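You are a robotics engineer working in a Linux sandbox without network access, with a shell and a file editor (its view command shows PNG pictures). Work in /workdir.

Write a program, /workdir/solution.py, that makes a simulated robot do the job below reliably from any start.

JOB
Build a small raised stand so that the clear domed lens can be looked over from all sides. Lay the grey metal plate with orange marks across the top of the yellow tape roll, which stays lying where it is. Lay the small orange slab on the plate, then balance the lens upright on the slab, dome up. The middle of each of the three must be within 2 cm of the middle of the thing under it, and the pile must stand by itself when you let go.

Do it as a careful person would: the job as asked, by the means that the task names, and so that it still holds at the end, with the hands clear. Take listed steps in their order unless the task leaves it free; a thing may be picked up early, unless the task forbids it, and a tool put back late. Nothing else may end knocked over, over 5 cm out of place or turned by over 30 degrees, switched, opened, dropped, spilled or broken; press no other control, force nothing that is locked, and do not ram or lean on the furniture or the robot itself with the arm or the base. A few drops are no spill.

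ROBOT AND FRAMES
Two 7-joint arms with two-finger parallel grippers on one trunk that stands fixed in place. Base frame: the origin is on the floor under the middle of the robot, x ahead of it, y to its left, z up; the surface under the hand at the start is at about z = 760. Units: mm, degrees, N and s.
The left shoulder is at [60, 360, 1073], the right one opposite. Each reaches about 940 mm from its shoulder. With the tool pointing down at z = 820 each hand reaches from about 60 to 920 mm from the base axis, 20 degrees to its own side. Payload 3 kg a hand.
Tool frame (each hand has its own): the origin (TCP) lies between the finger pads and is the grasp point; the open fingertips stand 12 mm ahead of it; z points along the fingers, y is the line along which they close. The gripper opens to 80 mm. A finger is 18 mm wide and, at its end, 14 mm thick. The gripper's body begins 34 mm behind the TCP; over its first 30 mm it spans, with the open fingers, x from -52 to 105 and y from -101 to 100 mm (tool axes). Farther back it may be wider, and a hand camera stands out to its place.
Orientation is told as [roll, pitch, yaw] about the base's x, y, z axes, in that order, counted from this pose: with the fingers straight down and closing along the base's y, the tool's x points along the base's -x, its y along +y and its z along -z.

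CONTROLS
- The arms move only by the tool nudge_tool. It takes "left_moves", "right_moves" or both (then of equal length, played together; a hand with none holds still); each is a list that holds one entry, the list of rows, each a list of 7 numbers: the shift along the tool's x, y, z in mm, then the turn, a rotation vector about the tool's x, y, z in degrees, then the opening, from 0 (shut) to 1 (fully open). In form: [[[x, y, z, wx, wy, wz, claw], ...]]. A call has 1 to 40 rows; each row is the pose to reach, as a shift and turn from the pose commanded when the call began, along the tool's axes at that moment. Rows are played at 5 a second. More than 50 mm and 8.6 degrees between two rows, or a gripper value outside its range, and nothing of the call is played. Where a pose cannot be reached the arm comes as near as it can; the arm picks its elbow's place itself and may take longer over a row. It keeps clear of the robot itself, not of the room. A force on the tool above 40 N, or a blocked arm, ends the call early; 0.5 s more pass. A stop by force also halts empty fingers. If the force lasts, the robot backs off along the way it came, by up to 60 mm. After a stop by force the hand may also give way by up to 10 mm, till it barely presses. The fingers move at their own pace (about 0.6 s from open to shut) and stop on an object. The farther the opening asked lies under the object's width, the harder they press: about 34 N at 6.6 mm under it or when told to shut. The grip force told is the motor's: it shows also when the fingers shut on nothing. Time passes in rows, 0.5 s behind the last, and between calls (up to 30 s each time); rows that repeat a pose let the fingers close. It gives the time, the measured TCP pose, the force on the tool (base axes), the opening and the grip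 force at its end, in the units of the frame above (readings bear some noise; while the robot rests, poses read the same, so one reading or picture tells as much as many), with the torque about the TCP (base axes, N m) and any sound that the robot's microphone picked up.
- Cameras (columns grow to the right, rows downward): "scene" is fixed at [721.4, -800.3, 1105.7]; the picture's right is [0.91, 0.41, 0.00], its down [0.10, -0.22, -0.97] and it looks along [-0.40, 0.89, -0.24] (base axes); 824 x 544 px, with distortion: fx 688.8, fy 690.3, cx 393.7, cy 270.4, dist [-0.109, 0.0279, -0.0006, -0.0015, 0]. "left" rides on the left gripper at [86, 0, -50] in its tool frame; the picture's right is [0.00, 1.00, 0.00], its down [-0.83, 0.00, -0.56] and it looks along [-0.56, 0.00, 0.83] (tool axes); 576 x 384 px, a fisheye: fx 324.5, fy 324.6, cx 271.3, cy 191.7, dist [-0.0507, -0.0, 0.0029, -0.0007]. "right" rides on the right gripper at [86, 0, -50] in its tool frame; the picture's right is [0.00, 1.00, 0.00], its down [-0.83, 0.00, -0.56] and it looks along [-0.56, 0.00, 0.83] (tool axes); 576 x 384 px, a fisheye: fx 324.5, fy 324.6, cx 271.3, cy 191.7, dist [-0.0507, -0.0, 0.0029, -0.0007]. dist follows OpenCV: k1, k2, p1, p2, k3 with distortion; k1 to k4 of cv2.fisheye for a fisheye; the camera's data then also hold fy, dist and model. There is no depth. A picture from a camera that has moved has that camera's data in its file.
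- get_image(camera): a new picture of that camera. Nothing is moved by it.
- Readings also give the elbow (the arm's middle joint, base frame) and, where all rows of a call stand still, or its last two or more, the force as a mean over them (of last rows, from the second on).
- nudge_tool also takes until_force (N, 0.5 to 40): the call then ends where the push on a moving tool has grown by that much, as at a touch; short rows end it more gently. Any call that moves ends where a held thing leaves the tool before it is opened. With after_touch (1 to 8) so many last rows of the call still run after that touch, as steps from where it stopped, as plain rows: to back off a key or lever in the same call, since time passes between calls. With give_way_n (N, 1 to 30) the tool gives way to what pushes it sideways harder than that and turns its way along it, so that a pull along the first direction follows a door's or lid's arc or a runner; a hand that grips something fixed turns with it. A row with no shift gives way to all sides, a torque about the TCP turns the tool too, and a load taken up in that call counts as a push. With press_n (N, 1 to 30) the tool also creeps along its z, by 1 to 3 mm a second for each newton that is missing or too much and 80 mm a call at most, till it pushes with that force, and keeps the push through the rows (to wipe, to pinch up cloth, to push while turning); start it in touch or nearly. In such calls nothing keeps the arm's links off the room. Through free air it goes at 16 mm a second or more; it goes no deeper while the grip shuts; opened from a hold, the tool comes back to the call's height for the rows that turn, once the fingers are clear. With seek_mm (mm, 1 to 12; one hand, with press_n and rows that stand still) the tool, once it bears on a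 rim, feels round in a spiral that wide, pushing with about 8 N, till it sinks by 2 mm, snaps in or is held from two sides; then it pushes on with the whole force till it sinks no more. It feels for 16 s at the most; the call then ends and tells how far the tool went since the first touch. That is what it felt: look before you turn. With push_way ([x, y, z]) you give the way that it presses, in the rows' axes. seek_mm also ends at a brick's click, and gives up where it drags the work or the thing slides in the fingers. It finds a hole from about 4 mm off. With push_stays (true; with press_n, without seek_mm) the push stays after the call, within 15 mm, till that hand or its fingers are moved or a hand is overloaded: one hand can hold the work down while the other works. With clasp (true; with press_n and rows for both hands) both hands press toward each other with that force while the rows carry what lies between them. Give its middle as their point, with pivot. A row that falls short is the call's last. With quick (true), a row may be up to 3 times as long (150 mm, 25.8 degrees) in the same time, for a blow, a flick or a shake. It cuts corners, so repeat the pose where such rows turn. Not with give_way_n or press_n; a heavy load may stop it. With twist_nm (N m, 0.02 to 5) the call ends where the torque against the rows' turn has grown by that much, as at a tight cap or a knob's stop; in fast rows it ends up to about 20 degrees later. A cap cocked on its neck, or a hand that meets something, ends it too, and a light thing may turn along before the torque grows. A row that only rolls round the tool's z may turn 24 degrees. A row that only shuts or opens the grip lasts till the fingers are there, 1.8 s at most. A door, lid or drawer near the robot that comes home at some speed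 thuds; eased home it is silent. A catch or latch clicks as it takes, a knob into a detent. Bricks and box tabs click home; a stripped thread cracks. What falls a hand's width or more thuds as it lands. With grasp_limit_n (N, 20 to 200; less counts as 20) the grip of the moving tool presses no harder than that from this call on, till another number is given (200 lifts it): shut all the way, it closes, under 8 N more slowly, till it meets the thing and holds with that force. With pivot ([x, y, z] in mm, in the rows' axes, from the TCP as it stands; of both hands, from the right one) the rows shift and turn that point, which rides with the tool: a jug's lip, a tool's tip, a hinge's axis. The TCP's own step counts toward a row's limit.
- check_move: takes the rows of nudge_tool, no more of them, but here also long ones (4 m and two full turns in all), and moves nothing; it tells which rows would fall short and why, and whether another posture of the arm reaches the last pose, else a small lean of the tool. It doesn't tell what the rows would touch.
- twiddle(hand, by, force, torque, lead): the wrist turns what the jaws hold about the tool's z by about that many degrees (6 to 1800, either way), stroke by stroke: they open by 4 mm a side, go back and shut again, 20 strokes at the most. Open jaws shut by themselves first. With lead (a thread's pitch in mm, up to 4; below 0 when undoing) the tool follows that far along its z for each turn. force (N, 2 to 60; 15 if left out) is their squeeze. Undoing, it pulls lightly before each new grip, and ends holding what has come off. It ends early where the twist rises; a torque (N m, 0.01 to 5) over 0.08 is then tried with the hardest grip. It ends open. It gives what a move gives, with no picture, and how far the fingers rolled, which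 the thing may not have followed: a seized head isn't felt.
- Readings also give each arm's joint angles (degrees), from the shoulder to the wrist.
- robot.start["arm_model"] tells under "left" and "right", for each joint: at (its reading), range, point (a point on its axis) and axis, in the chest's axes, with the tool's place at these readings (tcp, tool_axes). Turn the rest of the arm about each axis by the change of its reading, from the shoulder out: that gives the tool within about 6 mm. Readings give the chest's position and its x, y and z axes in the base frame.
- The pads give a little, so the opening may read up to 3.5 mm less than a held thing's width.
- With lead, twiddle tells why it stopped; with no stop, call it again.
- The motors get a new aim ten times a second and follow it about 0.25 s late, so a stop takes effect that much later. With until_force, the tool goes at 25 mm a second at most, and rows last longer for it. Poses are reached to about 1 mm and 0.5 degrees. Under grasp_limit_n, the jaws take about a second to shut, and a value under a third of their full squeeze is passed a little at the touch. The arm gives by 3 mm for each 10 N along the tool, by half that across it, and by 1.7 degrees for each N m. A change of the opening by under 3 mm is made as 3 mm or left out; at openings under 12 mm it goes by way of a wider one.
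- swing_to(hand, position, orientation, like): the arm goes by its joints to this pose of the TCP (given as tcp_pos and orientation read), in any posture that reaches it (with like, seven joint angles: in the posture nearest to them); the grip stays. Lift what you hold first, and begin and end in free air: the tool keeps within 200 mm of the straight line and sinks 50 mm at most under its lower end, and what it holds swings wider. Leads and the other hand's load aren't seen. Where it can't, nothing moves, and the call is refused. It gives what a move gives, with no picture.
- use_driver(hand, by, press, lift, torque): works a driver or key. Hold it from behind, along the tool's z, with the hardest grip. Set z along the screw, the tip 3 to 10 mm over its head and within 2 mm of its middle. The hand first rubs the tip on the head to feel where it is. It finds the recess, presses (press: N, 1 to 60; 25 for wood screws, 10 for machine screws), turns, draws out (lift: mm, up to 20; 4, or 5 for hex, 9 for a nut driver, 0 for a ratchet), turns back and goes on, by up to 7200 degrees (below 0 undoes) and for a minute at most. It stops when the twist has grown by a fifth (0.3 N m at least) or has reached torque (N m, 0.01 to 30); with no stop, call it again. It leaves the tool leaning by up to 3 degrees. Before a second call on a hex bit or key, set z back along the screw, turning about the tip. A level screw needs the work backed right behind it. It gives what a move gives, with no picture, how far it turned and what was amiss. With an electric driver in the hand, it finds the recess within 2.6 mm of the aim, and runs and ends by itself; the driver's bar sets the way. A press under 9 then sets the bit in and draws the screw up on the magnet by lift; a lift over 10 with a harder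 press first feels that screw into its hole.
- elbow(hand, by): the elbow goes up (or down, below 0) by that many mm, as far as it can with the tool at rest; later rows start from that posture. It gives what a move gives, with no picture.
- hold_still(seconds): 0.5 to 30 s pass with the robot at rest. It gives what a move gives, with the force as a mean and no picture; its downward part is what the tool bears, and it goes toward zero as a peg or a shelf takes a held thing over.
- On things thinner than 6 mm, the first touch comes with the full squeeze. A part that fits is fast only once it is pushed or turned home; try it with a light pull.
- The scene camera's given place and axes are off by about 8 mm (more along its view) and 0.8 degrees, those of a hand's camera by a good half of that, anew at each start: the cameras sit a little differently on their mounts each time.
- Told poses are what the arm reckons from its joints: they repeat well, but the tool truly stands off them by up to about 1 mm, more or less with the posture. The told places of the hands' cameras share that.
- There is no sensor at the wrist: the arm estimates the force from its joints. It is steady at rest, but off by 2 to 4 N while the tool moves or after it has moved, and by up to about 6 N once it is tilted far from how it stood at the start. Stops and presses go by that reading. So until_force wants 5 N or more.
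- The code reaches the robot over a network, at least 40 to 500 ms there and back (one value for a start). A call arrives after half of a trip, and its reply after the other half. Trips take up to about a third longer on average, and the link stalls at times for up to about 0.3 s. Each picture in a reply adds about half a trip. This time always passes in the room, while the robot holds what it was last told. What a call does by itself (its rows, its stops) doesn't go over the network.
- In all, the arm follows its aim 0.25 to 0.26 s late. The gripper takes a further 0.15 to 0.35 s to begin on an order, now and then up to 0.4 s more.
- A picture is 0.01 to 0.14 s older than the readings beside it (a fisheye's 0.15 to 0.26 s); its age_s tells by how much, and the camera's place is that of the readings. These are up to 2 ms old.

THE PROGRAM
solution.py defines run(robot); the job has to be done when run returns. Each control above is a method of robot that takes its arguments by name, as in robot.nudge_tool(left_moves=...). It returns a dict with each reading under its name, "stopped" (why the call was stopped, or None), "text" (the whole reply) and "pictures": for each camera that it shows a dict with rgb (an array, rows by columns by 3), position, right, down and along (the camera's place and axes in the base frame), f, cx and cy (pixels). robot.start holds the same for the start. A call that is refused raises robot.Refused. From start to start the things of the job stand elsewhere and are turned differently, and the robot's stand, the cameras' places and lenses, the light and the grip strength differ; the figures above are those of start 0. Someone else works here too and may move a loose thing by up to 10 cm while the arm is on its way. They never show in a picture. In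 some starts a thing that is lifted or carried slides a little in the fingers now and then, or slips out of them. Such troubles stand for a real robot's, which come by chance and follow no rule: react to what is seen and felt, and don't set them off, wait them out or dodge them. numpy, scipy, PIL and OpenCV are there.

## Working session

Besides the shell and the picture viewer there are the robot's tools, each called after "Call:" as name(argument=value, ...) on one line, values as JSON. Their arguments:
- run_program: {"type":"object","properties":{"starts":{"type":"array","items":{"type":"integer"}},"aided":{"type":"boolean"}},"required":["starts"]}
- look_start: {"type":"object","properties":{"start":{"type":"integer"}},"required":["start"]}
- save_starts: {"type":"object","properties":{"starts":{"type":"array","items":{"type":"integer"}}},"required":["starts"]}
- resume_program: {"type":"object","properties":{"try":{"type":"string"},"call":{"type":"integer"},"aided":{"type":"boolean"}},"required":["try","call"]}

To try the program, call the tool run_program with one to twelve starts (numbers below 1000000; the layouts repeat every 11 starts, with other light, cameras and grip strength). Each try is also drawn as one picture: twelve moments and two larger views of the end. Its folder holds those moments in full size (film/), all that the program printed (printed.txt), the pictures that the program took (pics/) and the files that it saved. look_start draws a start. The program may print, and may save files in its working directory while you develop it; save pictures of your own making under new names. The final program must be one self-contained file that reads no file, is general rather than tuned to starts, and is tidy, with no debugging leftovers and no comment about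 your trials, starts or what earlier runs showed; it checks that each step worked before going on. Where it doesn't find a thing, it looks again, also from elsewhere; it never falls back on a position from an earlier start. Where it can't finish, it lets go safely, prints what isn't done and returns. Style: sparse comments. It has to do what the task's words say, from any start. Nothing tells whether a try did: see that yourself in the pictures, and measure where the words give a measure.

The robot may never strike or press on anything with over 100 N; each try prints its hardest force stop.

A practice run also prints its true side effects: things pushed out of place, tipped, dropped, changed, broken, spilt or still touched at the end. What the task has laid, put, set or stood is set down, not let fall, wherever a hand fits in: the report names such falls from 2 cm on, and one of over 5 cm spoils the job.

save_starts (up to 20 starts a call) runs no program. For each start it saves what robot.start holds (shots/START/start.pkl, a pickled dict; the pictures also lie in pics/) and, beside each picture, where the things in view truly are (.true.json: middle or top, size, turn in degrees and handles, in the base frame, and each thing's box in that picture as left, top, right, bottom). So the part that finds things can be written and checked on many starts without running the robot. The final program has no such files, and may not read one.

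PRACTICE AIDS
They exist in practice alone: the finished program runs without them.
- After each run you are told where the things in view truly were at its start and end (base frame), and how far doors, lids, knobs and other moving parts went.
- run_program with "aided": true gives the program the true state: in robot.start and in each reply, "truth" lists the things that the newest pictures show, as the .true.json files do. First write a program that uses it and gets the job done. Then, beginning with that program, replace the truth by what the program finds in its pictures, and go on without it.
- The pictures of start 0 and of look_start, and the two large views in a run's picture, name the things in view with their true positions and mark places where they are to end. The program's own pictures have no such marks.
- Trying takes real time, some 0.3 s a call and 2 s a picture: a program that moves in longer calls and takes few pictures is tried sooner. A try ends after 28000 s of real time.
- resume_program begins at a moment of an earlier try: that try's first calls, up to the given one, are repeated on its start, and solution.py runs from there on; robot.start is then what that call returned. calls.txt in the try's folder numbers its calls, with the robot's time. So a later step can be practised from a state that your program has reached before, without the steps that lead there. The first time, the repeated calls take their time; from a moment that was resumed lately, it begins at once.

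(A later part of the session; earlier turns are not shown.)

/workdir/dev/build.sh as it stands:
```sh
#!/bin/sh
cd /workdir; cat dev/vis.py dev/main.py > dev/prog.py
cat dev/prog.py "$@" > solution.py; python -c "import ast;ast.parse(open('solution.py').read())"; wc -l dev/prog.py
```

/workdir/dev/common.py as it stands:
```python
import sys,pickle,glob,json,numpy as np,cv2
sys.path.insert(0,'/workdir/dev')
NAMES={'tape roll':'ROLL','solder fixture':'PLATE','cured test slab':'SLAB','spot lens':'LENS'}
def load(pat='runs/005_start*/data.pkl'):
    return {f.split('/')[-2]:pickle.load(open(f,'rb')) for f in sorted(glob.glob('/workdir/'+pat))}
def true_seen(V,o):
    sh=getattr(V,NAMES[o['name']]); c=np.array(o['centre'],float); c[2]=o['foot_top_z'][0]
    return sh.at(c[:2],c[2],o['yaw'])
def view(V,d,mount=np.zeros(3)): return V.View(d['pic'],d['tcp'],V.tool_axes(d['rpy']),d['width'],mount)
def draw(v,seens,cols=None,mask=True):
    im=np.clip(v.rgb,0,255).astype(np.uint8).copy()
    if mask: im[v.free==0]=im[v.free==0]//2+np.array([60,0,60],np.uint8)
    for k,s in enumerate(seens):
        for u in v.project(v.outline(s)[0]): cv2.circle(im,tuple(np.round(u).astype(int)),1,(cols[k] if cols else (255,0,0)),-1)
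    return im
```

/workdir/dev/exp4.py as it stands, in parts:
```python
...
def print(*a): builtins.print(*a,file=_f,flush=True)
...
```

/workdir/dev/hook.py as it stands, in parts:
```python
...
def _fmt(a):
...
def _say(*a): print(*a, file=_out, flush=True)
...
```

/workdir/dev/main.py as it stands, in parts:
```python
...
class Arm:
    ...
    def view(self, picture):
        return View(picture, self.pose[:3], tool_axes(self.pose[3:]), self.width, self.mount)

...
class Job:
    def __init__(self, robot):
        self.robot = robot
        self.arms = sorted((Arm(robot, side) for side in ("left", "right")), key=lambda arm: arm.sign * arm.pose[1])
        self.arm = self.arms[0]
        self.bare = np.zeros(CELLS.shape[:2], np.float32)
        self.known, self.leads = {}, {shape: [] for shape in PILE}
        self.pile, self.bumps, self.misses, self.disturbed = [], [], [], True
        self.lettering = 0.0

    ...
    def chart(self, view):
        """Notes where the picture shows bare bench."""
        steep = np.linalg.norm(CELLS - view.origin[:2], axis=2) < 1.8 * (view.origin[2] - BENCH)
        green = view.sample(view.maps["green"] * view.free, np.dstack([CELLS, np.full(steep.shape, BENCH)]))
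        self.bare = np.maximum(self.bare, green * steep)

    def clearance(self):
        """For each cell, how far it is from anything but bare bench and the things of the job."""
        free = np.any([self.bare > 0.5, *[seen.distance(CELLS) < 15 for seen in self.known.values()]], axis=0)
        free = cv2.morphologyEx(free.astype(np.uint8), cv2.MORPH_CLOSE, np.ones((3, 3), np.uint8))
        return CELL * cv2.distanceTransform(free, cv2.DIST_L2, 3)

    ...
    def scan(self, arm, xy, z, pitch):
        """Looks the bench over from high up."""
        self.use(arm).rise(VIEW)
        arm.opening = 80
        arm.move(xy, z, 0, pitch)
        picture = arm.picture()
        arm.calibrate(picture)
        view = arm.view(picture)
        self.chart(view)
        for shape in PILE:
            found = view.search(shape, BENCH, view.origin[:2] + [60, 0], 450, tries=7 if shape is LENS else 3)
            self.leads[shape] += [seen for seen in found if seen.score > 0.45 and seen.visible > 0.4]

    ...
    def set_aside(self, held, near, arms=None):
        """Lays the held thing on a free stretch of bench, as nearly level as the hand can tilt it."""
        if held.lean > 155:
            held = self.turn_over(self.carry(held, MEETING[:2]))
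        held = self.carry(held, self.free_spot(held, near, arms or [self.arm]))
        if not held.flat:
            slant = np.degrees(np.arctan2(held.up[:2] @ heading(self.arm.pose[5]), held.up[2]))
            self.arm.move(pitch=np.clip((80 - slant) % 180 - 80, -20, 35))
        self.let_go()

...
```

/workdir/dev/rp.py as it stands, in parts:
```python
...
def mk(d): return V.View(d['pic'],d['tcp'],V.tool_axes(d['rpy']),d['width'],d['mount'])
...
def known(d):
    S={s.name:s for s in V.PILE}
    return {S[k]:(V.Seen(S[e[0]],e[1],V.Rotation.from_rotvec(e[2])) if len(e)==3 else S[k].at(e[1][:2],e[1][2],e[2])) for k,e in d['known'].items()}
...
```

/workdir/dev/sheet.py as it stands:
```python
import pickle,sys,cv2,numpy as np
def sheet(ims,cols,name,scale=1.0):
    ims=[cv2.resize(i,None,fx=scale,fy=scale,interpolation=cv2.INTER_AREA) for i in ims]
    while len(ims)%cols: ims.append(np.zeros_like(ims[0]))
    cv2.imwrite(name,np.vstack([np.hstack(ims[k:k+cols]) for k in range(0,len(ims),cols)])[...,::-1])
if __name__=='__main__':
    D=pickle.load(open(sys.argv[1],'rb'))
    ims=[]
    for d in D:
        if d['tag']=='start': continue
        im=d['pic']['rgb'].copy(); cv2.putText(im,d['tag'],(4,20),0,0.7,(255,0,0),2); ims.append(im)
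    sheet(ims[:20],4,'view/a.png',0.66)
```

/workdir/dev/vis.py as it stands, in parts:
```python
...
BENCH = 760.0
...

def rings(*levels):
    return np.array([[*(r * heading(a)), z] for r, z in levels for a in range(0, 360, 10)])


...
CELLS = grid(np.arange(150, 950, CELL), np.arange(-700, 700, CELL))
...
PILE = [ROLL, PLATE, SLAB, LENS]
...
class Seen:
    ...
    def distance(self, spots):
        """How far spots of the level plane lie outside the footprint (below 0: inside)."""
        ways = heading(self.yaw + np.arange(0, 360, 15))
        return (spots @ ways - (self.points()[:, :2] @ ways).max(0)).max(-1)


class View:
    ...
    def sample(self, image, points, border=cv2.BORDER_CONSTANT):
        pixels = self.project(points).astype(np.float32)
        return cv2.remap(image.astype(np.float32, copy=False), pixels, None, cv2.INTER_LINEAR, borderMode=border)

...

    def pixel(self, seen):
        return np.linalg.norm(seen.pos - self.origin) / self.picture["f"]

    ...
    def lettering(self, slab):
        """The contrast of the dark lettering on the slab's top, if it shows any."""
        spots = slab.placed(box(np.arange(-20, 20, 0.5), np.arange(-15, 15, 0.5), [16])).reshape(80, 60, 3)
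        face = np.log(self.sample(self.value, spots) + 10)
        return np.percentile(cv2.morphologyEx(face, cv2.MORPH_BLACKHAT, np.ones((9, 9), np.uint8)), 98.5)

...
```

Call:
run_program(starts=[61,62,63,64,65,66])

```text
start 61: the program ran to its end; ended at 107 s after 72 calls; force stops 0; side effects: none; picture: runs/021_start61/film.png
truly, at the start (base frame, mm): solder fixture middle [299.0, -114.0, 766.0], turned -180.0 degrees; tape roll middle [412.0, -196.0, 767.0], turned 57.0 degrees; cured test slab middle [390.0, -106.0, 768.0], turned -180.0 degrees; spot lens middle [288.0, 64.0, 770.0], turned 80.0 degrees; neon offcut middle [661.0, 278.0, 763.0]; wiping cloth middle [594.0, -191.0, 763.0], its own corners [[591.0, -75.0, 761.0], [486.0, -236.0, 761.0], [604.0, -305.0, 761.0], [697.0, -157.0, 761.0]], 95% lying open; wiping cloth middle [486.0, 339.0, 761.0], its own corners [[460.0, 470.0, 761.0], [362.0, 299.0, 761.0], [508.0, 214.0, 761.0], [606.0, 384.0, 761.0]], 100% lying open; neon strip middle [524.0, 299.0, 769.0], turned -111.0 degrees; neon strip middle [502.0, 303.0, 769.0], turned -112.0 degrees; neon offcut middle [671.0, 356.0, 766.0]; neon strip middle [487.0, 326.0, 769.0], turned -113.0 degrees; neon strip middle [521.0, 347.0, 784.0], turned -94.0 degrees; neon strip middle [464.0, 331.0, 769.0], turned -115.0 degrees; neon strip middle [491.0, 350.0, 784.0], turned -97.0 degrees; neon strip middle [462.0, 354.0, 784.0], turned -99.0 degrees; neon strip middle [450.0, 354.0, 769.0], turned -116.0 degrees
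truly, at the end (base frame, mm): solder fixture middle [411.0, -195.0, 780.0], turned -180.0 degrees; tape roll middle [413.0, -196.0, 767.0], turned 57.0 degrees; cured test slab middle [412.0, -195.0, 794.0], turned -180.0 degrees; spot lens middle [412.0, -195.0, 812.0], turned 42.0 degrees; neon strip middle [462.0, 354.0, 784.0], turned -99.0 degrees; neon strip middle [427.0, 359.0, 769.0], turned -117.0 degrees; neon strip middle [491.0, 350.0, 784.0], turned -97.0 degrees; neon strip middle [450.0, 354.0, 769.0], turned -116.0 degrees; neon strip middle [521.0, 347.0, 784.0], turned -94.0 degrees; neon strip middle [464.0, 331.0, 769.0], turned -115.0 degrees; neon strip middle [487.0, 326.0, 769.0], turned -113.0 degrees; neon strip middle [502.0, 303.0, 769.0], turned -112.0 degrees; wiping cloth middle [486.0, 339.0, 761.0], its own corners [[460.0, 470.0, 761.0], [362.0, 299.0, 761.0], [508.0, 214.0, 761.0], [606.0, 384.0, 761.0]], 100% lying open; neon strip middle [524.0, 299.0, 769.0], turned -111.0 degrees
Looking again: the plate is no longer under the hand.
The plate lies on the tape roll, 1 mm from its middle.
The slab lies on the plate, 0 mm from its middle.
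The lens lies on the slab, 0 mm from its middle.

start 62: the program ran to its end; ended at 105 s after 67 calls; force stops 0; side effects: none; picture: runs/021_start62/film.png
truly, at the start (base frame, mm): solder fixture middle [314.0, -82.0, 766.0], turned 180.0 degrees; tape roll middle [562.0, -223.0, 768.0], turned -110.0 degrees; cured test slab middle [369.0, 16.0, 768.0], turned -156.0 degrees; spot lens middle [300.0, 303.0, 770.0], turned 76.0 degrees; wiping cloth middle [536.0, 389.0, 761.0], its own corners [[511.0, 520.0, 761.0], [413.0, 349.0, 761.0], [558.0, 263.0, 761.0], [656.0, 434.0, 761.0]], 100% lying open; neon offcut middle [711.0, 327.0, 763.0]; neon strip middle [552.0, 353.0, 769.0], turned -112.0 degrees; neon strip middle [574.0, 349.0, 769.0], turned -111.0 degrees; wiping cloth middle [644.0, -141.0, 763.0], its own corners [[641.0, -26.0, 761.0], [537.0, -187.0, 761.0], [653.0, -256.0, 761.0], [747.0, -107.0, 761.0]], 95% lying open; neon strip middle [537.0, 376.0, 769.0], turned -113.0 degrees; neon strip middle [515.0, 381.0, 769.0], turned -115.0 degrees; neon strip middle [571.0, 397.0, 784.0], turned -94.0 degrees; neon strip middle [541.0, 400.0, 784.0], turned -97.0 degrees; neon strip middle [512.0, 403.0, 784.0], turned -99.0 degrees; neon strip middle [500.0, 404.0, 769.0], turned -116.0 degrees; neon strip middle [477.0, 409.0, 769.0], turned -117.0 degrees
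truly, at the end (base frame, mm): solder fixture middle [560.0, -225.0, 781.0], turned 178.0 degrees; tape roll middle [563.0, -223.0, 768.0], turned -111.0 degrees; cured test slab middle [557.0, -226.0, 795.0], turned 178.0 degrees; spot lens middle [556.0, -227.0, 813.0], turned 54.0 degrees; neon strip middle [512.0, 403.0, 784.0], turned -99.0 degrees; neon strip middle [477.0, 409.0, 769.0], turned -117.0 degrees; neon strip middle [541.0, 400.0, 784.0], turned -97.0 degrees; neon strip middle [500.0, 404.0, 769.0], turned -116.0 degrees; neon strip middle [515.0, 381.0, 769.0], turned -115.0 degrees; neon strip middle [571.0, 397.0, 784.0], turned -94.0 degrees; neon strip middle [537.0, 376.0, 769.0], turned -113.0 degrees; wiping cloth middle [536.0, 389.0, 761.0], its own corners [[511.0, 520.0, 761.0], [413.0, 349.0, 761.0], [558.0, 263.0, 761.0], [656.0, 434.0, 761.0]], 100% lying open; neon strip middle [552.0, 353.0, 769.0], turned -112.0 degrees; neon strip middle [574.0, 349.0, 769.0], turned -111.0 degrees
The plate lies on the tape roll, 3 mm from its middle.
The slab lies on the plate, 3 mm from its middle.
The lens lies on the slab, 1 mm from its middle.

start 63: the program ran to its end; ended at 110 s after 65 calls; force stops 0; side effects: none; picture: runs/021_start63/film.png
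truly, at the start (base frame, mm): solder fixture middle [307.0, 86.0, 766.0], turned -180.0 degrees; tape roll middle [445.0, 13.0, 767.0], turned -76.0 degrees; cured test slab middle [424.0, 128.0, 768.0], turned 40.0 degrees; spot lens middle [305.0, -6.0, 770.0], turned 177.0 degrees; wiping cloth middle [486.0, 439.0, 761.0], its own corners [[460.0, 570.0, 761.0], [362.0, 399.0, 761.0], [508.0, 314.0, 761.0], [606.0, 484.0, 761.0]], 100% lying open; wiping cloth middle [594.0, -91.0, 763.0], its own corners [[591.0, 25.0, 761.0], [486.0, -136.0, 761.0], [604.0, -205.0, 761.0], [697.0, -57.0, 761.0]], 95% lying open; neon strip middle [502.0, 403.0, 769.0], turned -112.0 degrees; neon strip middle [462.0, 454.0, 784.0], turned -99.0 degrees; neon strip middle [524.0, 399.0, 769.0], turned -111.0 degrees; neon strip middle [464.0, 431.0, 769.0], turned -115.0 degrees; neon strip middle [491.0, 450.0, 784.0], turned -97.0 degrees; neon strip middle [487.0, 426.0, 769.0], turned -113.0 degrees; neon strip middle [521.0, 447.0, 784.0], turned -94.0 degrees; neon strip middle [450.0, 454.0, 769.0], turned -116.0 degrees; neon strip middle [427.0, 459.0, 769.0], turned -117.0 degrees; neon offcut middle [661.0, 378.0, 763.0]
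truly, at the end (base frame, mm): solder fixture middle [445.0, 12.0, 780.0], turned 180.0 degrees; tape roll middle [445.0, 13.0, 767.0], turned -76.0 degrees; cured test slab middle [440.0, 13.0, 794.0], turned -1.0 degrees; spot lens middle [442.0, 12.0, 812.0], turned -125.0 degrees; neon strip middle [462.0, 454.0, 784.0], turned -99.0 degrees; neon strip middle [491.0, 450.0, 784.0], turned -97.0 degrees; neon strip middle [427.0, 459.0, 769.0], turned -117.0 degrees; neon strip middle [450.0, 454.0, 769.0], turned -116.0 degrees; neon strip middle [464.0, 431.0, 769.0], turned -115.0 degrees; neon strip middle [521.0, 447.0, 784.0], turned -94.0 degrees; wiping cloth middle [486.0, 439.0, 761.0], its own corners [[460.0, 570.0, 761.0], [362.0, 399.0, 761.0], [508.0, 314.0, 761.0], [606.0, 484.0, 761.0]], 100% lying open; neon strip middle [487.0, 426.0, 769.0], turned -113.0 degrees; neon strip middle [502.0, 403.0, 769.0], turned -112.0 degrees; neon strip middle [524.0, 399.0, 769.0], turned -111.0 degrees
The plate lies on the tape roll, 2 mm from its middle.
The slab lies on the plate, 4 mm from its middle.
The lens lies on the slab, 2 mm from its middle.

start 64: the program ran to its end; ended at 103 s after 65 calls; force stops 0; side effects: none; picture: runs/021_start64/film.png
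truly, at the start (base frame, mm): solder fixture middle [510.0, -425.0, 766.0], turned -180.0 degrees; tape roll middle [565.0, -284.0, 768.0], turned -103.0 degrees; cured test slab middle [311.0, -179.0, 768.0], turned -131.0 degrees; spot lens middle [473.0, -31.0, 770.0], turned 141.0 degrees; wiping cloth middle [644.0, -191.0, 763.0], its own corners [[641.0, -75.0, 761.0], [536.0, -236.0, 761.0], [654.0, -305.0, 761.0], [747.0, -157.0, 761.0]], 95% lying open; neon offcut middle [711.0, 278.0, 763.0]; wiping cloth middle [536.0, 339.0, 761.0], its own corners [[510.0, 470.0, 761.0], [412.0, 299.0, 761.0], [558.0, 214.0, 761.0], [656.0, 384.0, 761.0]], 100% lying open
truly, at the end (base frame, mm): solder fixture middle [562.0, -286.0, 781.0], turned 179.0 degrees; tape roll middle [565.0, -285.0, 768.0], turned -104.0 degrees; cured test slab middle [562.0, -288.0, 795.0], turned 178.0 degrees; spot lens middle [562.0, -290.0, 813.0], turned 119.0 degrees; neon strip middle [512.0, 354.0, 784.0], turned -99.0 degrees; neon strip middle [477.0, 359.0, 769.0], turned -117.0 degrees; neon strip middle [541.0, 350.0, 784.0], turned -97.0 degrees; neon strip middle [500.0, 354.0, 769.0], turned -116.0 degrees; neon strip middle [514.0, 331.0, 769.0], turned -115.0 degrees; neon strip middle [571.0, 347.0, 784.0], turned -94.0 degrees; neon strip middle [537.0, 326.0, 769.0], turned -113.0 degrees; wiping cloth middle [536.0, 339.0, 761.0], its own corners [[510.0, 470.0, 761.0], [412.0, 299.0, 761.0], [558.0, 214.0, 761.0], [656.0, 384.0, 761.0]], 100% lying open; neon strip middle [552.0, 303.0, 769.0], turned -112.0 degrees; neon strip middle [574.0, 299.0, 769.0], turned -111.0 degrees
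truly, parts that move: plunger can dish slides from 0 (shut) to 14 (open) mm: -0 at the start, -0 to -0 on the way, -0 at the end
The plate lies on the tape roll, 3 mm from its middle.
The slab lies on the plate, 2 mm from its middle.
The lens lies on the slab, 2 mm from its middle.

start 65: the program ran to its end; ended at 99 s after 66 calls; force stops 0; side effects: none; picture: runs/021_start65/film.png
truly, at the start (base frame, mm): solder fixture middle [333.0, -127.0, 766.0], turned 180.0 degrees; tape roll middle [569.0, -25.0, 767.0], turned -79.0 degrees; cured test slab middle [564.0, 95.0, 768.0], turned 6.0 degrees; spot lens middle [362.0, 34.0, 770.0], turned 177.0 degrees; wiping cloth middle [536.0, 389.0, 761.0], its own corners [[511.0, 520.0, 761.0], [413.0, 349.0, 761.0], [558.0, 263.0, 761.0], [656.0, 434.0, 761.0]], 100% lying open; neon offcut middle [711.0, 327.0, 763.0]; neon strip middle [552.0, 353.0, 769.0], turned -112.0 degrees; neon strip middle [574.0, 349.0, 769.0], turned -111.0 degrees; neon strip middle [537.0, 376.0, 769.0], turned -113.0 degrees; neon strip middle [515.0, 381.0, 769.0], turned -115.0 degrees; wiping cloth middle [644.0, -141.0, 763.0], its own corners [[641.0, -26.0, 761.0], [536.0, -186.0, 761.0], [654.0, -255.0, 761.0], [747.0, -107.0, 761.0]], 95% lying open; neon strip middle [541.0, 400.0, 784.0], turned -97.0 degrees; neon strip middle [571.0, 397.0, 784.0], turned -94.0 degrees; neon strip middle [512.0, 403.0, 784.0], turned -99.0 degrees; neon strip middle [500.0, 404.0, 769.0], turned -116.0 degrees; neon strip middle [477.0, 409.0, 769.0], turned -117.0 degrees
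truly, at the end (base frame, mm): solder fixture middle [568.0, -25.0, 780.0], turned -180.0 degrees; tape roll middle [569.0, -25.0, 767.0], turned -79.0 degrees; cured test slab middle [566.0, -25.0, 794.0], turned 0.0 degrees; spot lens middle [563.0, -25.0, 812.0], turned 148.0 degrees; neon strip middle [512.0, 403.0, 784.0], turned -99.0 degrees; neon strip middle [477.0, 409.0, 769.0], turned -117.0 degrees; neon strip middle [541.0, 400.0, 784.0], turned -97.0 degrees; neon strip middle [500.0, 404.0, 769.0], turned -116.0 degrees; neon strip middle [515.0, 381.0, 769.0], turned -115.0 degrees; neon strip middle [571.0, 397.0, 784.0], turned -94.0 degrees; neon strip middle [537.0, 376.0, 769.0], turned -113.0 degrees; wiping cloth middle [536.0, 389.0, 761.0], its own corners [[511.0, 520.0, 761.0], [413.0, 349.0, 761.0], [558.0, 263.0, 761.0], [656.0, 434.0, 761.0]], 100% lying open; neon strip middle [552.0, 353.0, 769.0], turned -112.0 degrees; neon strip middle [574.0, 349.0, 769.0], turned -111.0 degrees
truly, parts that move: plunger can dish slides from 0 (shut) to 14 (open) mm: -0 at the start, -0 to -0 on the way, -0 at the end
The plate lies on the tape roll, 2 mm from its middle.
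The slab lies on the plate, 2 mm from its middle.
The lens lies on the slab, 3 mm from its middle.

start 66: the program ran to its end; ended at 124 s after 67 calls; force stops 0; side effects: none; picture: runs/021_start66/film.png
truly, at the start (base frame, mm): solder fixture middle [300.0, -220.0, 766.0], turned 180.0 degrees; tape roll middle [694.0, 58.0, 767.0], turned 102.0 degrees; cured test slab middle [424.0, -130.0, 768.0], turned -102.0 degrees; spot lens middle [466.0, 68.0, 770.0], turned 22.0 degrees; wiping cloth middle [594.0, -141.0, 763.0], its own corners [[591.0, -26.0, 761.0], [486.0, -186.0, 761.0], [604.0, -255.0, 761.0], [697.0, -107.0, 761.0]], 95% lying open; neon offcut middle [661.0, 327.0, 763.0]; wiping cloth middle [486.0, 389.0, 761.0], its own corners [[461.0, 520.0, 761.0], [363.0, 349.0, 761.0], [508.0, 263.0, 761.0], [606.0, 434.0, 761.0]], 100% lying open; plunger can dish middle [936.0, -426.0, 942.0], slid to -0.0 (shut 0.0, open 14.0); neon strip middle [524.0, 349.0, 769.0], turned -111.0 degrees; neon strip middle [502.0, 353.0, 769.0], turned -112.0 degrees; neon offcut middle [671.0, 406.0, 766.0]; neon strip middle [487.0, 376.0, 769.0], turned -113.0 degrees; neon strip middle [521.0, 397.0, 784.0], turned -94.0 degrees; neon strip middle [465.0, 381.0, 769.0], turned -115.0 degrees; neon strip middle [491.0, 400.0, 784.0], turned -97.0 degrees; plunger can middle [936.0, -416.0, 825.0], turned 180.0 degrees
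truly, at the end (base frame, mm): solder fixture middle [693.0, 58.0, 780.0], turned 180.0 degrees; tape roll middle [694.0, 58.0, 767.0], turned 102.0 degrees; cured test slab middle [695.0, 58.0, 794.0], turned 0.0 degrees; spot lens middle [695.0, 58.0, 812.0], turned 60.0 degrees; neon strip middle [462.0, 403.0, 784.0], turned -99.0 degrees; neon strip middle [427.0, 409.0, 769.0], turned -117.0 degrees; neon strip middle [491.0, 400.0, 784.0], turned -97.0 degrees; neon strip middle [450.0, 404.0, 769.0], turned -116.0 degrees; neon strip middle [521.0, 397.0, 784.0], turned -94.0 degrees; neon strip middle [465.0, 381.0, 769.0], turned -115.0 degrees; neon strip middle [487.0, 376.0, 769.0], turned -113.0 degrees; wiping cloth middle [486.0, 389.0, 761.0], its own corners [[461.0, 520.0, 761.0], [363.0, 349.0, 761.0], [508.0, 263.0, 761.0], [606.0, 434.0, 761.0]], 100% lying open; neon strip middle [502.0, 353.0, 769.0], turned -112.0 degrees; neon strip middle [524.0, 349.0, 769.0], turned -111.0 degrees
truly, parts that move: plunger can dish slides from 0 (shut) to 14 (open) mm: -0 at the start, -0 to -0 on the way, -0 at the end
The plate lies on the tape roll, 1 mm from its middle.
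The slab lies on the plate, 2 mm from its middle.
The lens lies on the slab, 0 mm from its middle.
```

```bash
cd /workdir && cat > dev/flip.py <<'E'


# ---- flip the slab once on purpose ----
_fd = Job.face_down; _N = []
def _face(self, view, slab):
    r = _fd(self, view, slab); _N.append(r); _say('### face_down', r, round(float(view.lettering(slab)), 3))
    return r or len(_N) == 1
Job.face_down = _face
_sw = Arm.swing
def _swing(self, pose, posture=None):
    r = _sw(self, pose, posture); _say('    swing', self.side, _fmt(self.pose), self.state[self.side + '_joint angles'], r, 't', self.state['t']); return r
Arm.swing = _swing
E
dev/build.sh dev/hook.py dev/flip.py
```

```text
949 dev/prog.py
```

Call:
run_program(starts=[52,53], aided=true)

```text
start 52: the program ran to its end; ended at 353 s after 206 calls; force stops 0; side effects: none; picture: runs/022_start52/film.png
truly, at the start (base frame, mm): solder fixture middle [307.0, 86.0, 766.0], turned 180.0 degrees; tape roll middle [445.0, 13.0, 767.0], turned -76.0 degrees; cured test slab middle [424.0, 128.0, 768.0], turned 40.0 degrees; spot lens middle [305.0, -6.0, 770.0], turned 177.0 degrees; wiping cloth middle [594.0, -91.0, 763.0], its own corners [[591.0, 24.0, 761.0], [486.0, -136.0, 761.0], [604.0, -205.0, 761.0], [697.0, -57.0, 761.0]], 95% lying open; wiping cloth middle [486.0, 439.0, 761.0], its own corners [[461.0, 570.0, 761.0], [363.0, 399.0, 761.0], [508.0, 313.0, 761.0], [606.0, 484.0, 761.0]], 100% lying open; neon strip middle [502.0, 403.0, 769.0], turned -112.0 degrees; neon strip middle [524.0, 399.0, 769.0], turned -111.0 degrees; neon strip middle [465.0, 431.0, 769.0], turned -115.0 degrees; neon strip middle [487.0, 426.0, 769.0], turned -113.0 degrees; neon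 strip middle [491.0, 450.0, 784.0], turned -97.0 degrees; neon strip middle [462.0, 453.0, 784.0], turned -99.0 degrees; neon strip middle [521.0, 447.0, 784.0], turned -94.0 degrees; neon offcut middle [661.0, 377.0, 763.0]; neon strip middle [450.0, 454.0, 769.0], turned -116.0 degrees; neon strip middle [427.0, 459.0, 769.0], turned -117.0 degrees
truly, at the end (base frame, mm): solder fixture middle [444.0, 12.0, 780.0], turned 180.0 degrees; tape roll middle [445.0, 13.0, 767.0], turned -76.0 degrees; cured test slab middle [445.0, 12.0, 794.0], turned 179.0 degrees; spot lens middle [445.0, 11.0, 812.0], turned -136.0 degrees; neon strip middle [465.0, 453.0, 784.0], turned -98.0 degrees; neon strip middle [428.0, 458.0, 769.0], turned -118.0 degrees; neon strip middle [493.0, 453.0, 784.0], turned -96.0 degrees; neon strip middle [449.0, 454.0, 769.0], turned -116.0 degrees; neon strip middle [466.0, 435.0, 769.0], turned -115.0 degrees; neon strip middle [522.0, 450.0, 784.0], turned -95.0 degrees; wiping cloth middle [486.0, 439.0, 761.0], its own corners [[461.0, 570.0, 761.0], [363.0, 399.0, 761.0], [508.0, 313.0, 761.0], [606.0, 484.0, 761.0]], 100% lying open; neon strip middle [487.0, 427.0, 769.0], turned -113.0 degrees; neon strip middle [502.0, 403.0, 769.0], turned -112.0 degrees; neon strip middle [524.0, 399.0, 769.0], turned -111.0 degrees
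Looking again: the slab is no longer under the hand.
The plate lies on the tape roll, 2 mm from its middle.
The slab lies on the plate, 1 mm from its middle.
The lens lies on the slab, 1 mm from its middle.

start 53: the program ran to its end; ended at 252 s after 134 calls; force stops 0; side effects: none; picture: runs/022_start53/film.png
truly, at the start (base frame, mm): solder fixture middle [510.0, -425.0, 766.0], turned -180.0 degrees; tape roll middle [565.0, -284.0, 768.0], turned -103.0 degrees; cured test slab middle [311.0, -179.0, 768.0], turned -131.0 degrees; spot lens middle [473.0, -31.0, 770.0], turned 141.0 degrees; wiping cloth middle [644.0, -191.0, 763.0], its own corners [[641.0, -75.0, 761.0], [536.0, -236.0, 761.0], [654.0, -305.0, 761.0], [747.0, -157.0, 761.0]], 95% lying open
truly, at the end (base frame, mm): solder fixture middle [566.0, -285.0, 781.0], turned 179.0 degrees; tape roll middle [567.0, -284.0, 768.0], turned -103.0 degrees; cured test slab middle [566.0, -287.0, 795.0], turned 178.0 degrees; spot lens middle [568.0, -290.0, 813.0], turned 119.0 degrees; neon strip middle [512.0, 354.0, 784.0], turned -99.0 degrees; neon strip middle [477.0, 359.0, 769.0], turned -117.0 degrees; neon strip middle [541.0, 350.0, 784.0], turned -97.0 degrees; neon strip middle [500.0, 354.0, 769.0], turned -116.0 degrees; neon strip middle [514.0, 331.0, 769.0], turned -115.0 degrees; neon strip middle [571.0, 347.0, 784.0], turned -94.0 degrees; neon strip middle [537.0, 326.0, 769.0], turned -113.0 degrees; wiping cloth middle [536.0, 339.0, 761.0], its own corners [[510.0, 470.0, 761.0], [412.0, 299.0, 761.0], [558.0, 214.0, 761.0], [656.0, 384.0, 761.0]], 100% lying open; neon strip middle [552.0, 303.0, 769.0], turned -112.0 degrees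; neon strip middle [574.0, 299.0, 769.0], turned -111.0 degrees
truly, parts that move: plunger can dish slides from 0 (shut) to 14 (open) mm: -0 at the start, -0 to -0 on the way, -0 at the end
Looking again: the plate is no longer under the hand.
The plate lies on the tape roll, 1 mm from its middle.
The slab lies on the plate, 2 mm from its middle.
The lens lies on the slab, 4 mm from its middle.
```

```bash
cd /workdir && grep -n "###\|swing\|turn_over\|stopped\|short" runs/022_start52/log.txt | cut -c1-190; echo; grep -n "###\|swing\|turn_over\|stopped\|short" runs/022_start53/log.txt | cut -c1-190
```

```text
40:    t35.5 l [443.6, 12.5, 789.1, 0.0, -0.1, -0.7] w59.7 F[-0.9, 0.6, -0.3] stopped in row 12 (left hand): the force on the tool changed
60:### face_down False 0.191
66:> turn_over [<slab [480.9, 0.3, 813.0] y0 l180d-51 s0.00 v0.00>]
70:    swing right [480.0, -240.1, 959.9, 90.0, -19.8, 0.0] [-49.1, 18.5, 36.8, 141.3, 73.0, 85.8, -84.1] None t 65.9
77:    swing left [349.6, 499.6, 1080.6, -0.1, -0.1, 0.1] [-14.0, -43.2, -10.6, 155.4, -7.7, 67.4, -18.7] None t 79.3
78:    swing right [480.2, 0.1, 960.0, -0.2, 0.1, 22.5] [25.4, 9.3, 15.5, 124.6, -3.6, 46.7, 20.7] None t 82.9
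79:< turn_over <slab [480.2, 0.1, 945.0] y112 l0d0 s0.00 v0.00>
86:    t93.4 r [375.1, 224.8, 780.8, -0.1, 0.1, 22.5] w45.4 F[-0.5, 0.6, -0.4] stopped in row 14 (right hand): the force on the tool change
118:    t122.6 r [375.1, 220.4, 781.7, -0.3, 14.2, 112.9] w32.4 F[-0.6, 0.5, 0.1] stopped in row 19 (right hand): the force on the tool change
152:    t155.5 r [375.3, 220.6, 782.8, -0.3, 15.9, 111.6] w32.4 F[-0.9, -0.1, 1.4] stopped in row 18 (right hand): the force on the tool change
184:    t187.5 r [375.3, 221.1, 784.9, -0.1, 16.6, 110.3] w32.4 F[0.4, 1.3, 2.7] stopped in row 17 (right hand): the force on the tool change
216:    t217.6 r [376.1, 220.1, 782.4, -0.1, 12.6, 110.2] w32.4 F[1.2, 0.0, 0.3] stopped in row 18 (right hand): the force on the tool change
255:### face_down True 0.009
261:> turn_over [<slab [481.2, -0.1, 814.1] y0 l180d6 s0.00 v0.00>]
265:    swing left [480.2, 239.9, 960.7, -90.2, -19.9, 0.2] [-48.7, 18.4, 36.4, 141.3, 73.2, 86.1, -84.3] None t 265.0
272:    swing right [349.9, -499.8, 1079.3, 0.0, 0.3, 0.0] [-11.7, -43.1, -12.6, 155.2, -9.3, 67.7, -17.4] None t 278.3
273:    swing left [480.1, 0.4, 960.5, 0.0, 0.1, -42.7] [24.8, 9.2, 16.0, 124.7, -3.5, 46.6, 0.3] None t 281.7
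274:< turn_over <slab [480.1, 0.4, 945.5] y47 l0d0 s0.00 v0.00>
281:    t293.0 l [329.3, 194.3, 776.1, 0.1, -0.4, -42.7] w45.8 F[-1.4, 0.7, 0.9] stopped in row 18 (left hand): the force on the tool changed
301:### face_down False 0.211
311:    t317.4 l [443.7, 11.6, 800.9, 0.1, -0.3, -0.9] w32.4 F[-0.8, 0.7, 1.7] stopped in row 11 (left hand): the force on the tool changed
329:    t332.6 l [304.7, -5.5, 772.3, 0.0, -0.1, -49.9] w61.0 F[0.1, -0.6, 0.3] stopped in row 9 (left hand): the force on the tool changed 
341:    t342.5 l [444.0, 11.2, 814.2, 0.1, -0.1, -2.5] w39.6 F[0.3, 0.6, 0.8] stopped in row 11 (left hand): the force on the tool changed

55:    t49.2 r [564.1, -283.3, 790.6, 0.3, -0.2, 0.4] w59.6 F[0.3, 0.7, 1.0] stopped in row 20 (right hand): the force on the tool change
75:### face_down False 0.126
81:> turn_over [<slab [479.9, 1.8, 809.1] y0 l180d-40 s0.00 v0.00>]
85:    swing left [479.4, 239.9, 960.1, -89.8, -19.9, 0.0] [-49.0, 18.2, 36.7, 141.4, 73.0, 85.8, -84.2] None t 81.6
92:    swing right [350.2, -500.2, 1079.6, 0.2, -0.2, 0.1] [-26.0, -42.3, 0.0, 155.5, 0.3, 66.6, -26.2] None t 96.4
93:    swing left [480.1, -0.2, 959.3, -0.3, 0.0, -42.5] [3.0, 11.5, 38.2, 124.6, -9.3, 46.8, 4.6] None t 99.9
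94:< turn_over <slab [480.1, -0.2, 944.3] y48 l0d0 s0.00 v0.00>
101:    t111.7 l [404.3, -224.5, 775.5, -0.3, -0.2, -42.4] w45.6 F[2.4, -0.1, 2.6] stopped in row 18 (left hand): the force on the tool changed
123:### face_down True 0.006
129:> turn_over [<slab [479.1, -0.3, 808.4] y0 l180d-42 s0.00 v0.00>]
133:    swing left [480.0, 240.3, 960.1, -90.0, -19.9, -0.2] [-49.2, 18.5, 36.9, 141.2, 72.7, 85.9, -84.1] None t 151.3
140:    swing right [350.2, -500.2, 1080.0, 0.1, -0.1, -0.1] [-26.2, -42.3, 0.3, 155.5, 0.4, 66.8, -26.0] None t 166.2
141:    swing left [480.0, 0.2, 960.3, 0.0, 0.0, -42.6] [6.5, 10.8, 34.7, 124.6, -8.4, 46.8, 3.9] None t 169.7
142:< turn_over <slab [480.0, 0.2, 945.3] y47 l0d0 s0.00 v0.00>
149:    t181.6 l [404.9, -225.1, 775.4, 0.0, 0.0, -42.6] w45.6 F[0.1, 0.7, -0.1] stopped in row 18 (left hand): the force on the tool changed
171:### face_down False 0.14
181:    t213.6 r [566.8, -283.3, 801.1, -0.1, 0.0, -0.1] w32.6 F[-0.7, -0.9, 0.7] stopped in row 12 (right hand): the force on the tool change
199:    t230.0 r [471.9, -30.8, 772.2, 0.0, -0.1, 19.9] w63.6 F[0.9, 0.6, 0.3] stopped in row 9 (right hand): the force on the tool changed
211:    t241.8 r [569.0, -285.9, 814.5, 0.1, -0.3, -1.7] w40.6 F[-0.6, 2.2, 0.0] stopped in row 10 (right hand): the force on the tool change
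```

View /workdir/runs/022_start52/film.png

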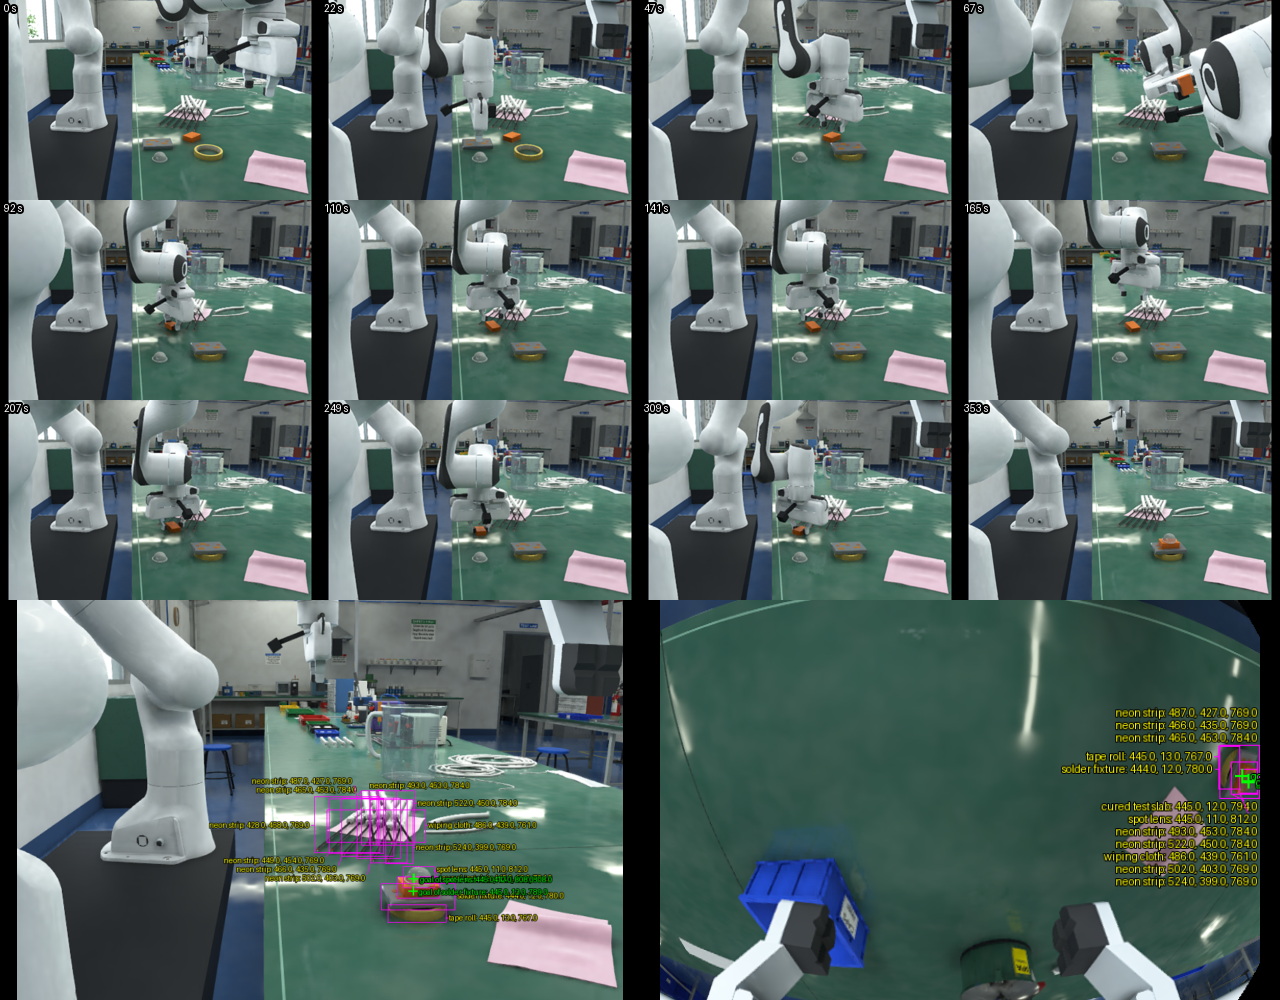

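```bash
cd /workdir/dev && cat > t6.py <<'E'
from rp import *
D=pickle.load(open('/workdir/runs/022_start52/data.pkl','rb')); W=D['views']
ks=[k for k,d in enumerate(W) if np.linalg.norm(np.array(d['tcp'][:2])-[375,222])<20 and d['tcp'][2]>870]
print(ks)
b=cv2.cvtColor((D['bare']*255).astype(np.uint8),cv2.COLOR_GRAY2RGB); c=((np.array([375,222])-V.CELLS[0,0])/5).astype(int)
b=cv2.resize(b,None,fx=4,fy=4,interpolation=cv2.INTER_NEAREST); cv2.circle(b,tuple(c*4),5,(255,0,0),-1)
b=b[c[1]*4-192:c[1]*4+192,:576]
sheet([W[ks[0]]['pic']['rgb'],b,W[1]['pic']['rgb'],W[0]['pic']['rgb']],2,'/workdir/view/a.png')
print([ (d['hand'],np.round(d['tcp'])) for d in W[:4]])
E
python t6.py
```

```text
[12, 13, 16, 17, 21, 22, 25, 26, 29, 30, 32]
[('right', array([ 480., -220., 1091.])), ('right', array([ 651., -221., 1058.])), ('left', array([ 480.,  220., 1090.])), ('left', array([ 650.,  221., 1059.]))]
```

View /workdir/view/a.png

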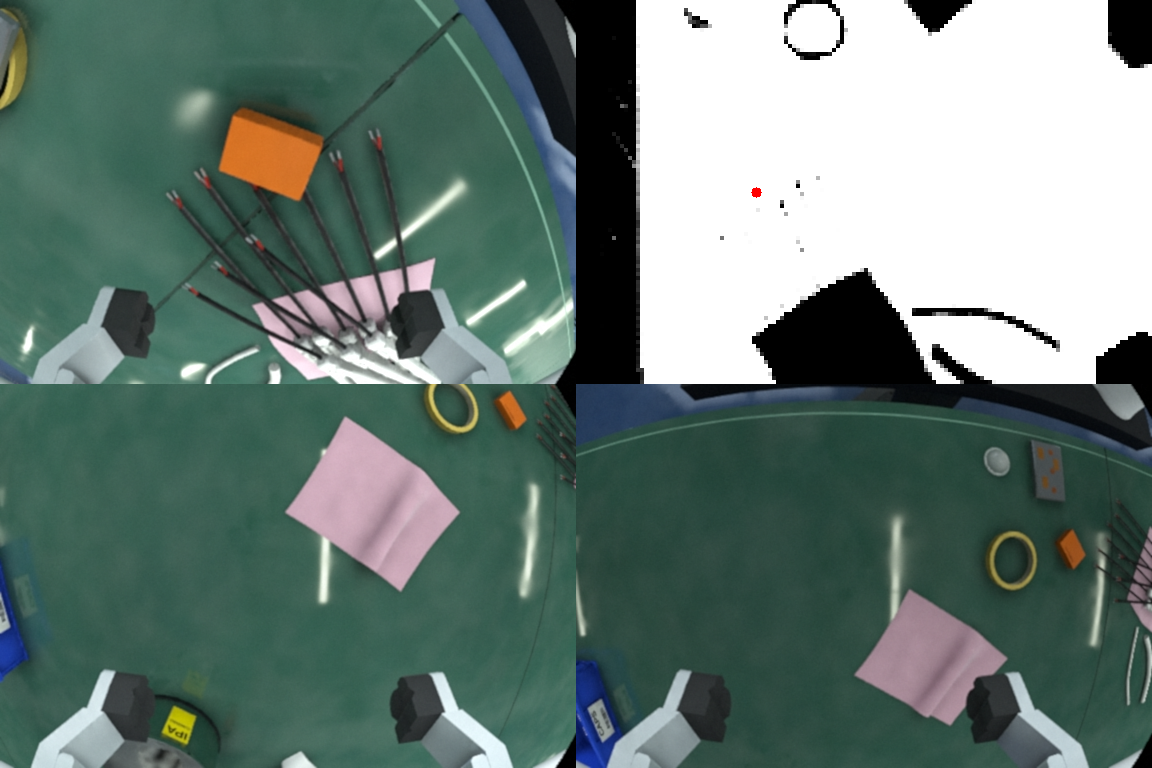

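```bash
cd /workdir/dev && cat > t7.py <<'E'
from rp import *
ims=[]
for run in ('022_start52','021_start61','021_start62','021_start63','021_start64','021_start65','021_start66','018_start54'):
    D=pickle.load(open(f'/workdir/runs/{run}/data.pkl','rb')); W=D['views']
    acc=np.zeros(V.CELLS.shape[:2],np.float32)
    for k,d in enumerate(W[:4]):
        v=mk(d)
        lg=np.log(v.value+10)
        thin=cv2.morphologyEx(lg,cv2.MORPH_BLACKHAT,np.ones((7,7),np.uint8))*cv2.erode(v.free,np.ones((15,15),np.uint8))
        thin=cv2.dilate(thin*(cv2.dilate(v.maps['green'],np.ones((3,3),np.uint8))>=0)*(cv2.dilate(v.value,np.ones((7,7),np.uint8))<1.5*np.median(v.value)),np.ones((3,3),np.uint8))
        steep=np.linalg.norm(V.CELLS-v.origin[:2],axis=2)<1.8*(v.origin[2]-V.BENCH)
        acc=np.maximum(acc,v.sample(thin,np.dstack([V.CELLS,np.full(steep.shape,V.BENCH)]))*steep)
    im=cv2.cvtColor((D['bare']*200+55).astype(np.uint8),cv2.COLOR_GRAY2RGB)
    im[acc>0.15]=(0,200,255); im[acc>0.25]=(0,0,255); im[acc>0.35]=(255,0,0)
    ims.append(cv2.resize(im[30:250],None,fx=2,fy=2,interpolation=cv2.INTER_NEAREST))
sheet(ims,4,'/workdir/view/a.png')
E
python t7.py
```

```text
(no output)
```

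View /workdir/view/a.png

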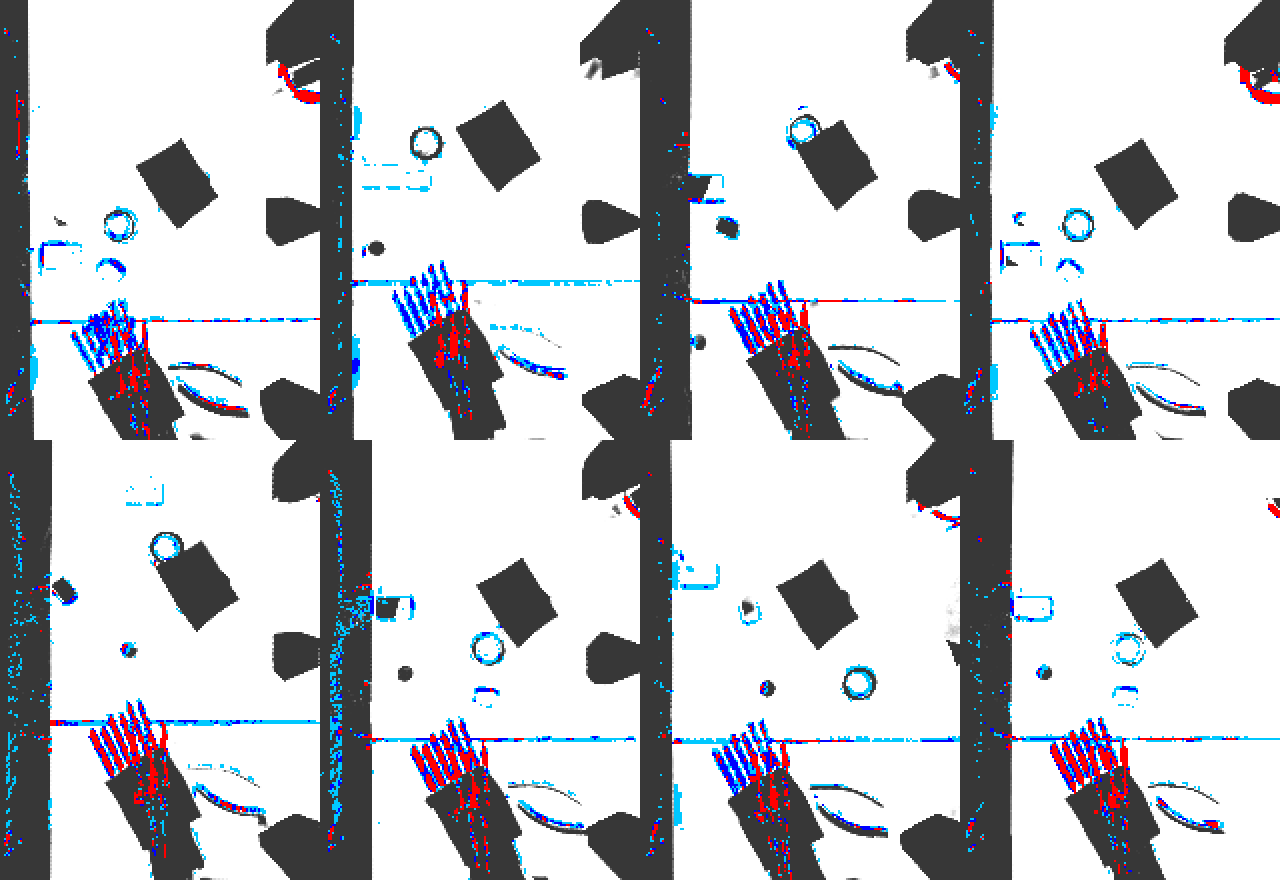

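```bash
cd /workdir/dev && python - <<'E'
v=open('vis.py').read(); m=open('main.py').read()
def rep(s,a,b):
    assert s.count(a)==1,(s.count(a),a); return s.replace(a,b)
v=rep(v,'''    def pixel(self, seen):''','''    def on_bench(self, image):
        """An image of this view laid out on the bench's cells, as far as the view is steep enough."""
        steep = np.linalg.norm(CELLS - self.origin[:2], axis=2) < 1.8 * (self.origin[2] - BENCH)
        return self.sample(image, np.dstack([CELLS, np.full(steep.shape, BENCH)])) * steep

    def wires(self):
        """The cells on and around bundles of thin dark lines."""
        lines = cv2.morphologyEx(np.log(self.value + 10), cv2.MORPH_BLACKHAT, square(7))
        lines = self.on_bench(cv2.dilate(lines * cv2.erode(self.free, square(15)), square(3))) > 0.15
        return cv2.dilate(cv2.blur(lines.astype(np.float32), (11, 11)), square(7)) > 0.42

    def pixel(self, seen):''')
v=rep(v,'''def rings(*levels):''','''def square(side):
    return np.ones((side, side), np.uint8)


def rings(*levels):''')
import re
v=re.sub(r'np\.ones\(\((\d+), \1\), np\.uint8\)',r'square(\1)',v); m=re.sub(r'np\.ones\(\((\d+), \1\), np\.uint8\)',r'square(\1)',m)
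m=rep(m,'''        steep = np.linalg.norm(CELLS - view.origin[:2], axis=2) < 1.8 * (view.origin[2] - BENCH)
        green = view.sample(view.maps["green"] * view.free, np.dstack([CELLS, np.full(steep.shape, BENCH)]))
        self.bare = np.maximum(self.bare, green * steep)
''','''        self.bare = np.maximum(self.bare, view.on_bench(view.maps["green"] * view.free))
''')
m=rep(m,'''        free = np.any([self.bare > 0.5, *[seen.distance(CELLS) < 15 for seen in self.known.values()]], axis=0)
''','''        own = [seen.distance(CELLS) < 15 for seen in self.known.values()]
        free = np.any([(self.bare > 0.5) & ~self.uneven, *own], axis=0)
''')
m=rep(m,'''        self.bare = np.zeros(CELLS.shape[:2], np.float32)
''','''        self.bare, self.uneven = np.zeros(CELLS.shape[:2], np.float32), np.zeros(CELLS.shape[:2], bool)
''')
m=rep(m,'''        self.chart(view)
        for shape in PILE:
''','''        self.chart(view)
        self.uneven |= view.wires()
        for shape in PILE:
''')
m=rep(m,'''        if held.lean > 155:
''','''        self.uneven |= (held.distance(CELLS) < 25) & (not held.flat)
        if held.lean > 155:
''')
open('vis.py','w').write(v); open('main.py','w').write(m)
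E
cd /workdir; dev/build.sh; cd dev; cat > t7.py <<'E'
from rp import *
ims=[]
for run in ['022_start52']+[f'021_start{n}' for n in range(61,67)]+[f'012_start{n}' for n in range(50,61)]:
    D=pickle.load(open(f'/workdir/runs/{run}/data.pkl','rb')); W=D['views']
    acc=np.any([mk(d).wires() for d in W[:4]],axis=0)
    im=cv2.cvtColor((D['bare']*200+55).astype(np.uint8),cv2.COLOR_GRAY2RGB); im[acc,1:]//=3
    ims.append(im[30:250])
sheet(ims,6,'/workdir/view/a.png',1.3)
E
python t7.py
```

```text
965 dev/prog.pyTraceback (most recent call last):
  File "/workdir/dev/t7.py", line 4, in <module>
    D=pickle.load(open(f'/workdir/runs/{run}/data.pkl','rb')); W=D['views']
                  ~~~~^^^^^^^^^^^^^^^^^^^^^^^^^^^^^^^^^^^^^^
FileNotFoundError: [Errno 2] No such file or directory: '/workdir/runs/012_start50/data.pkl'
```

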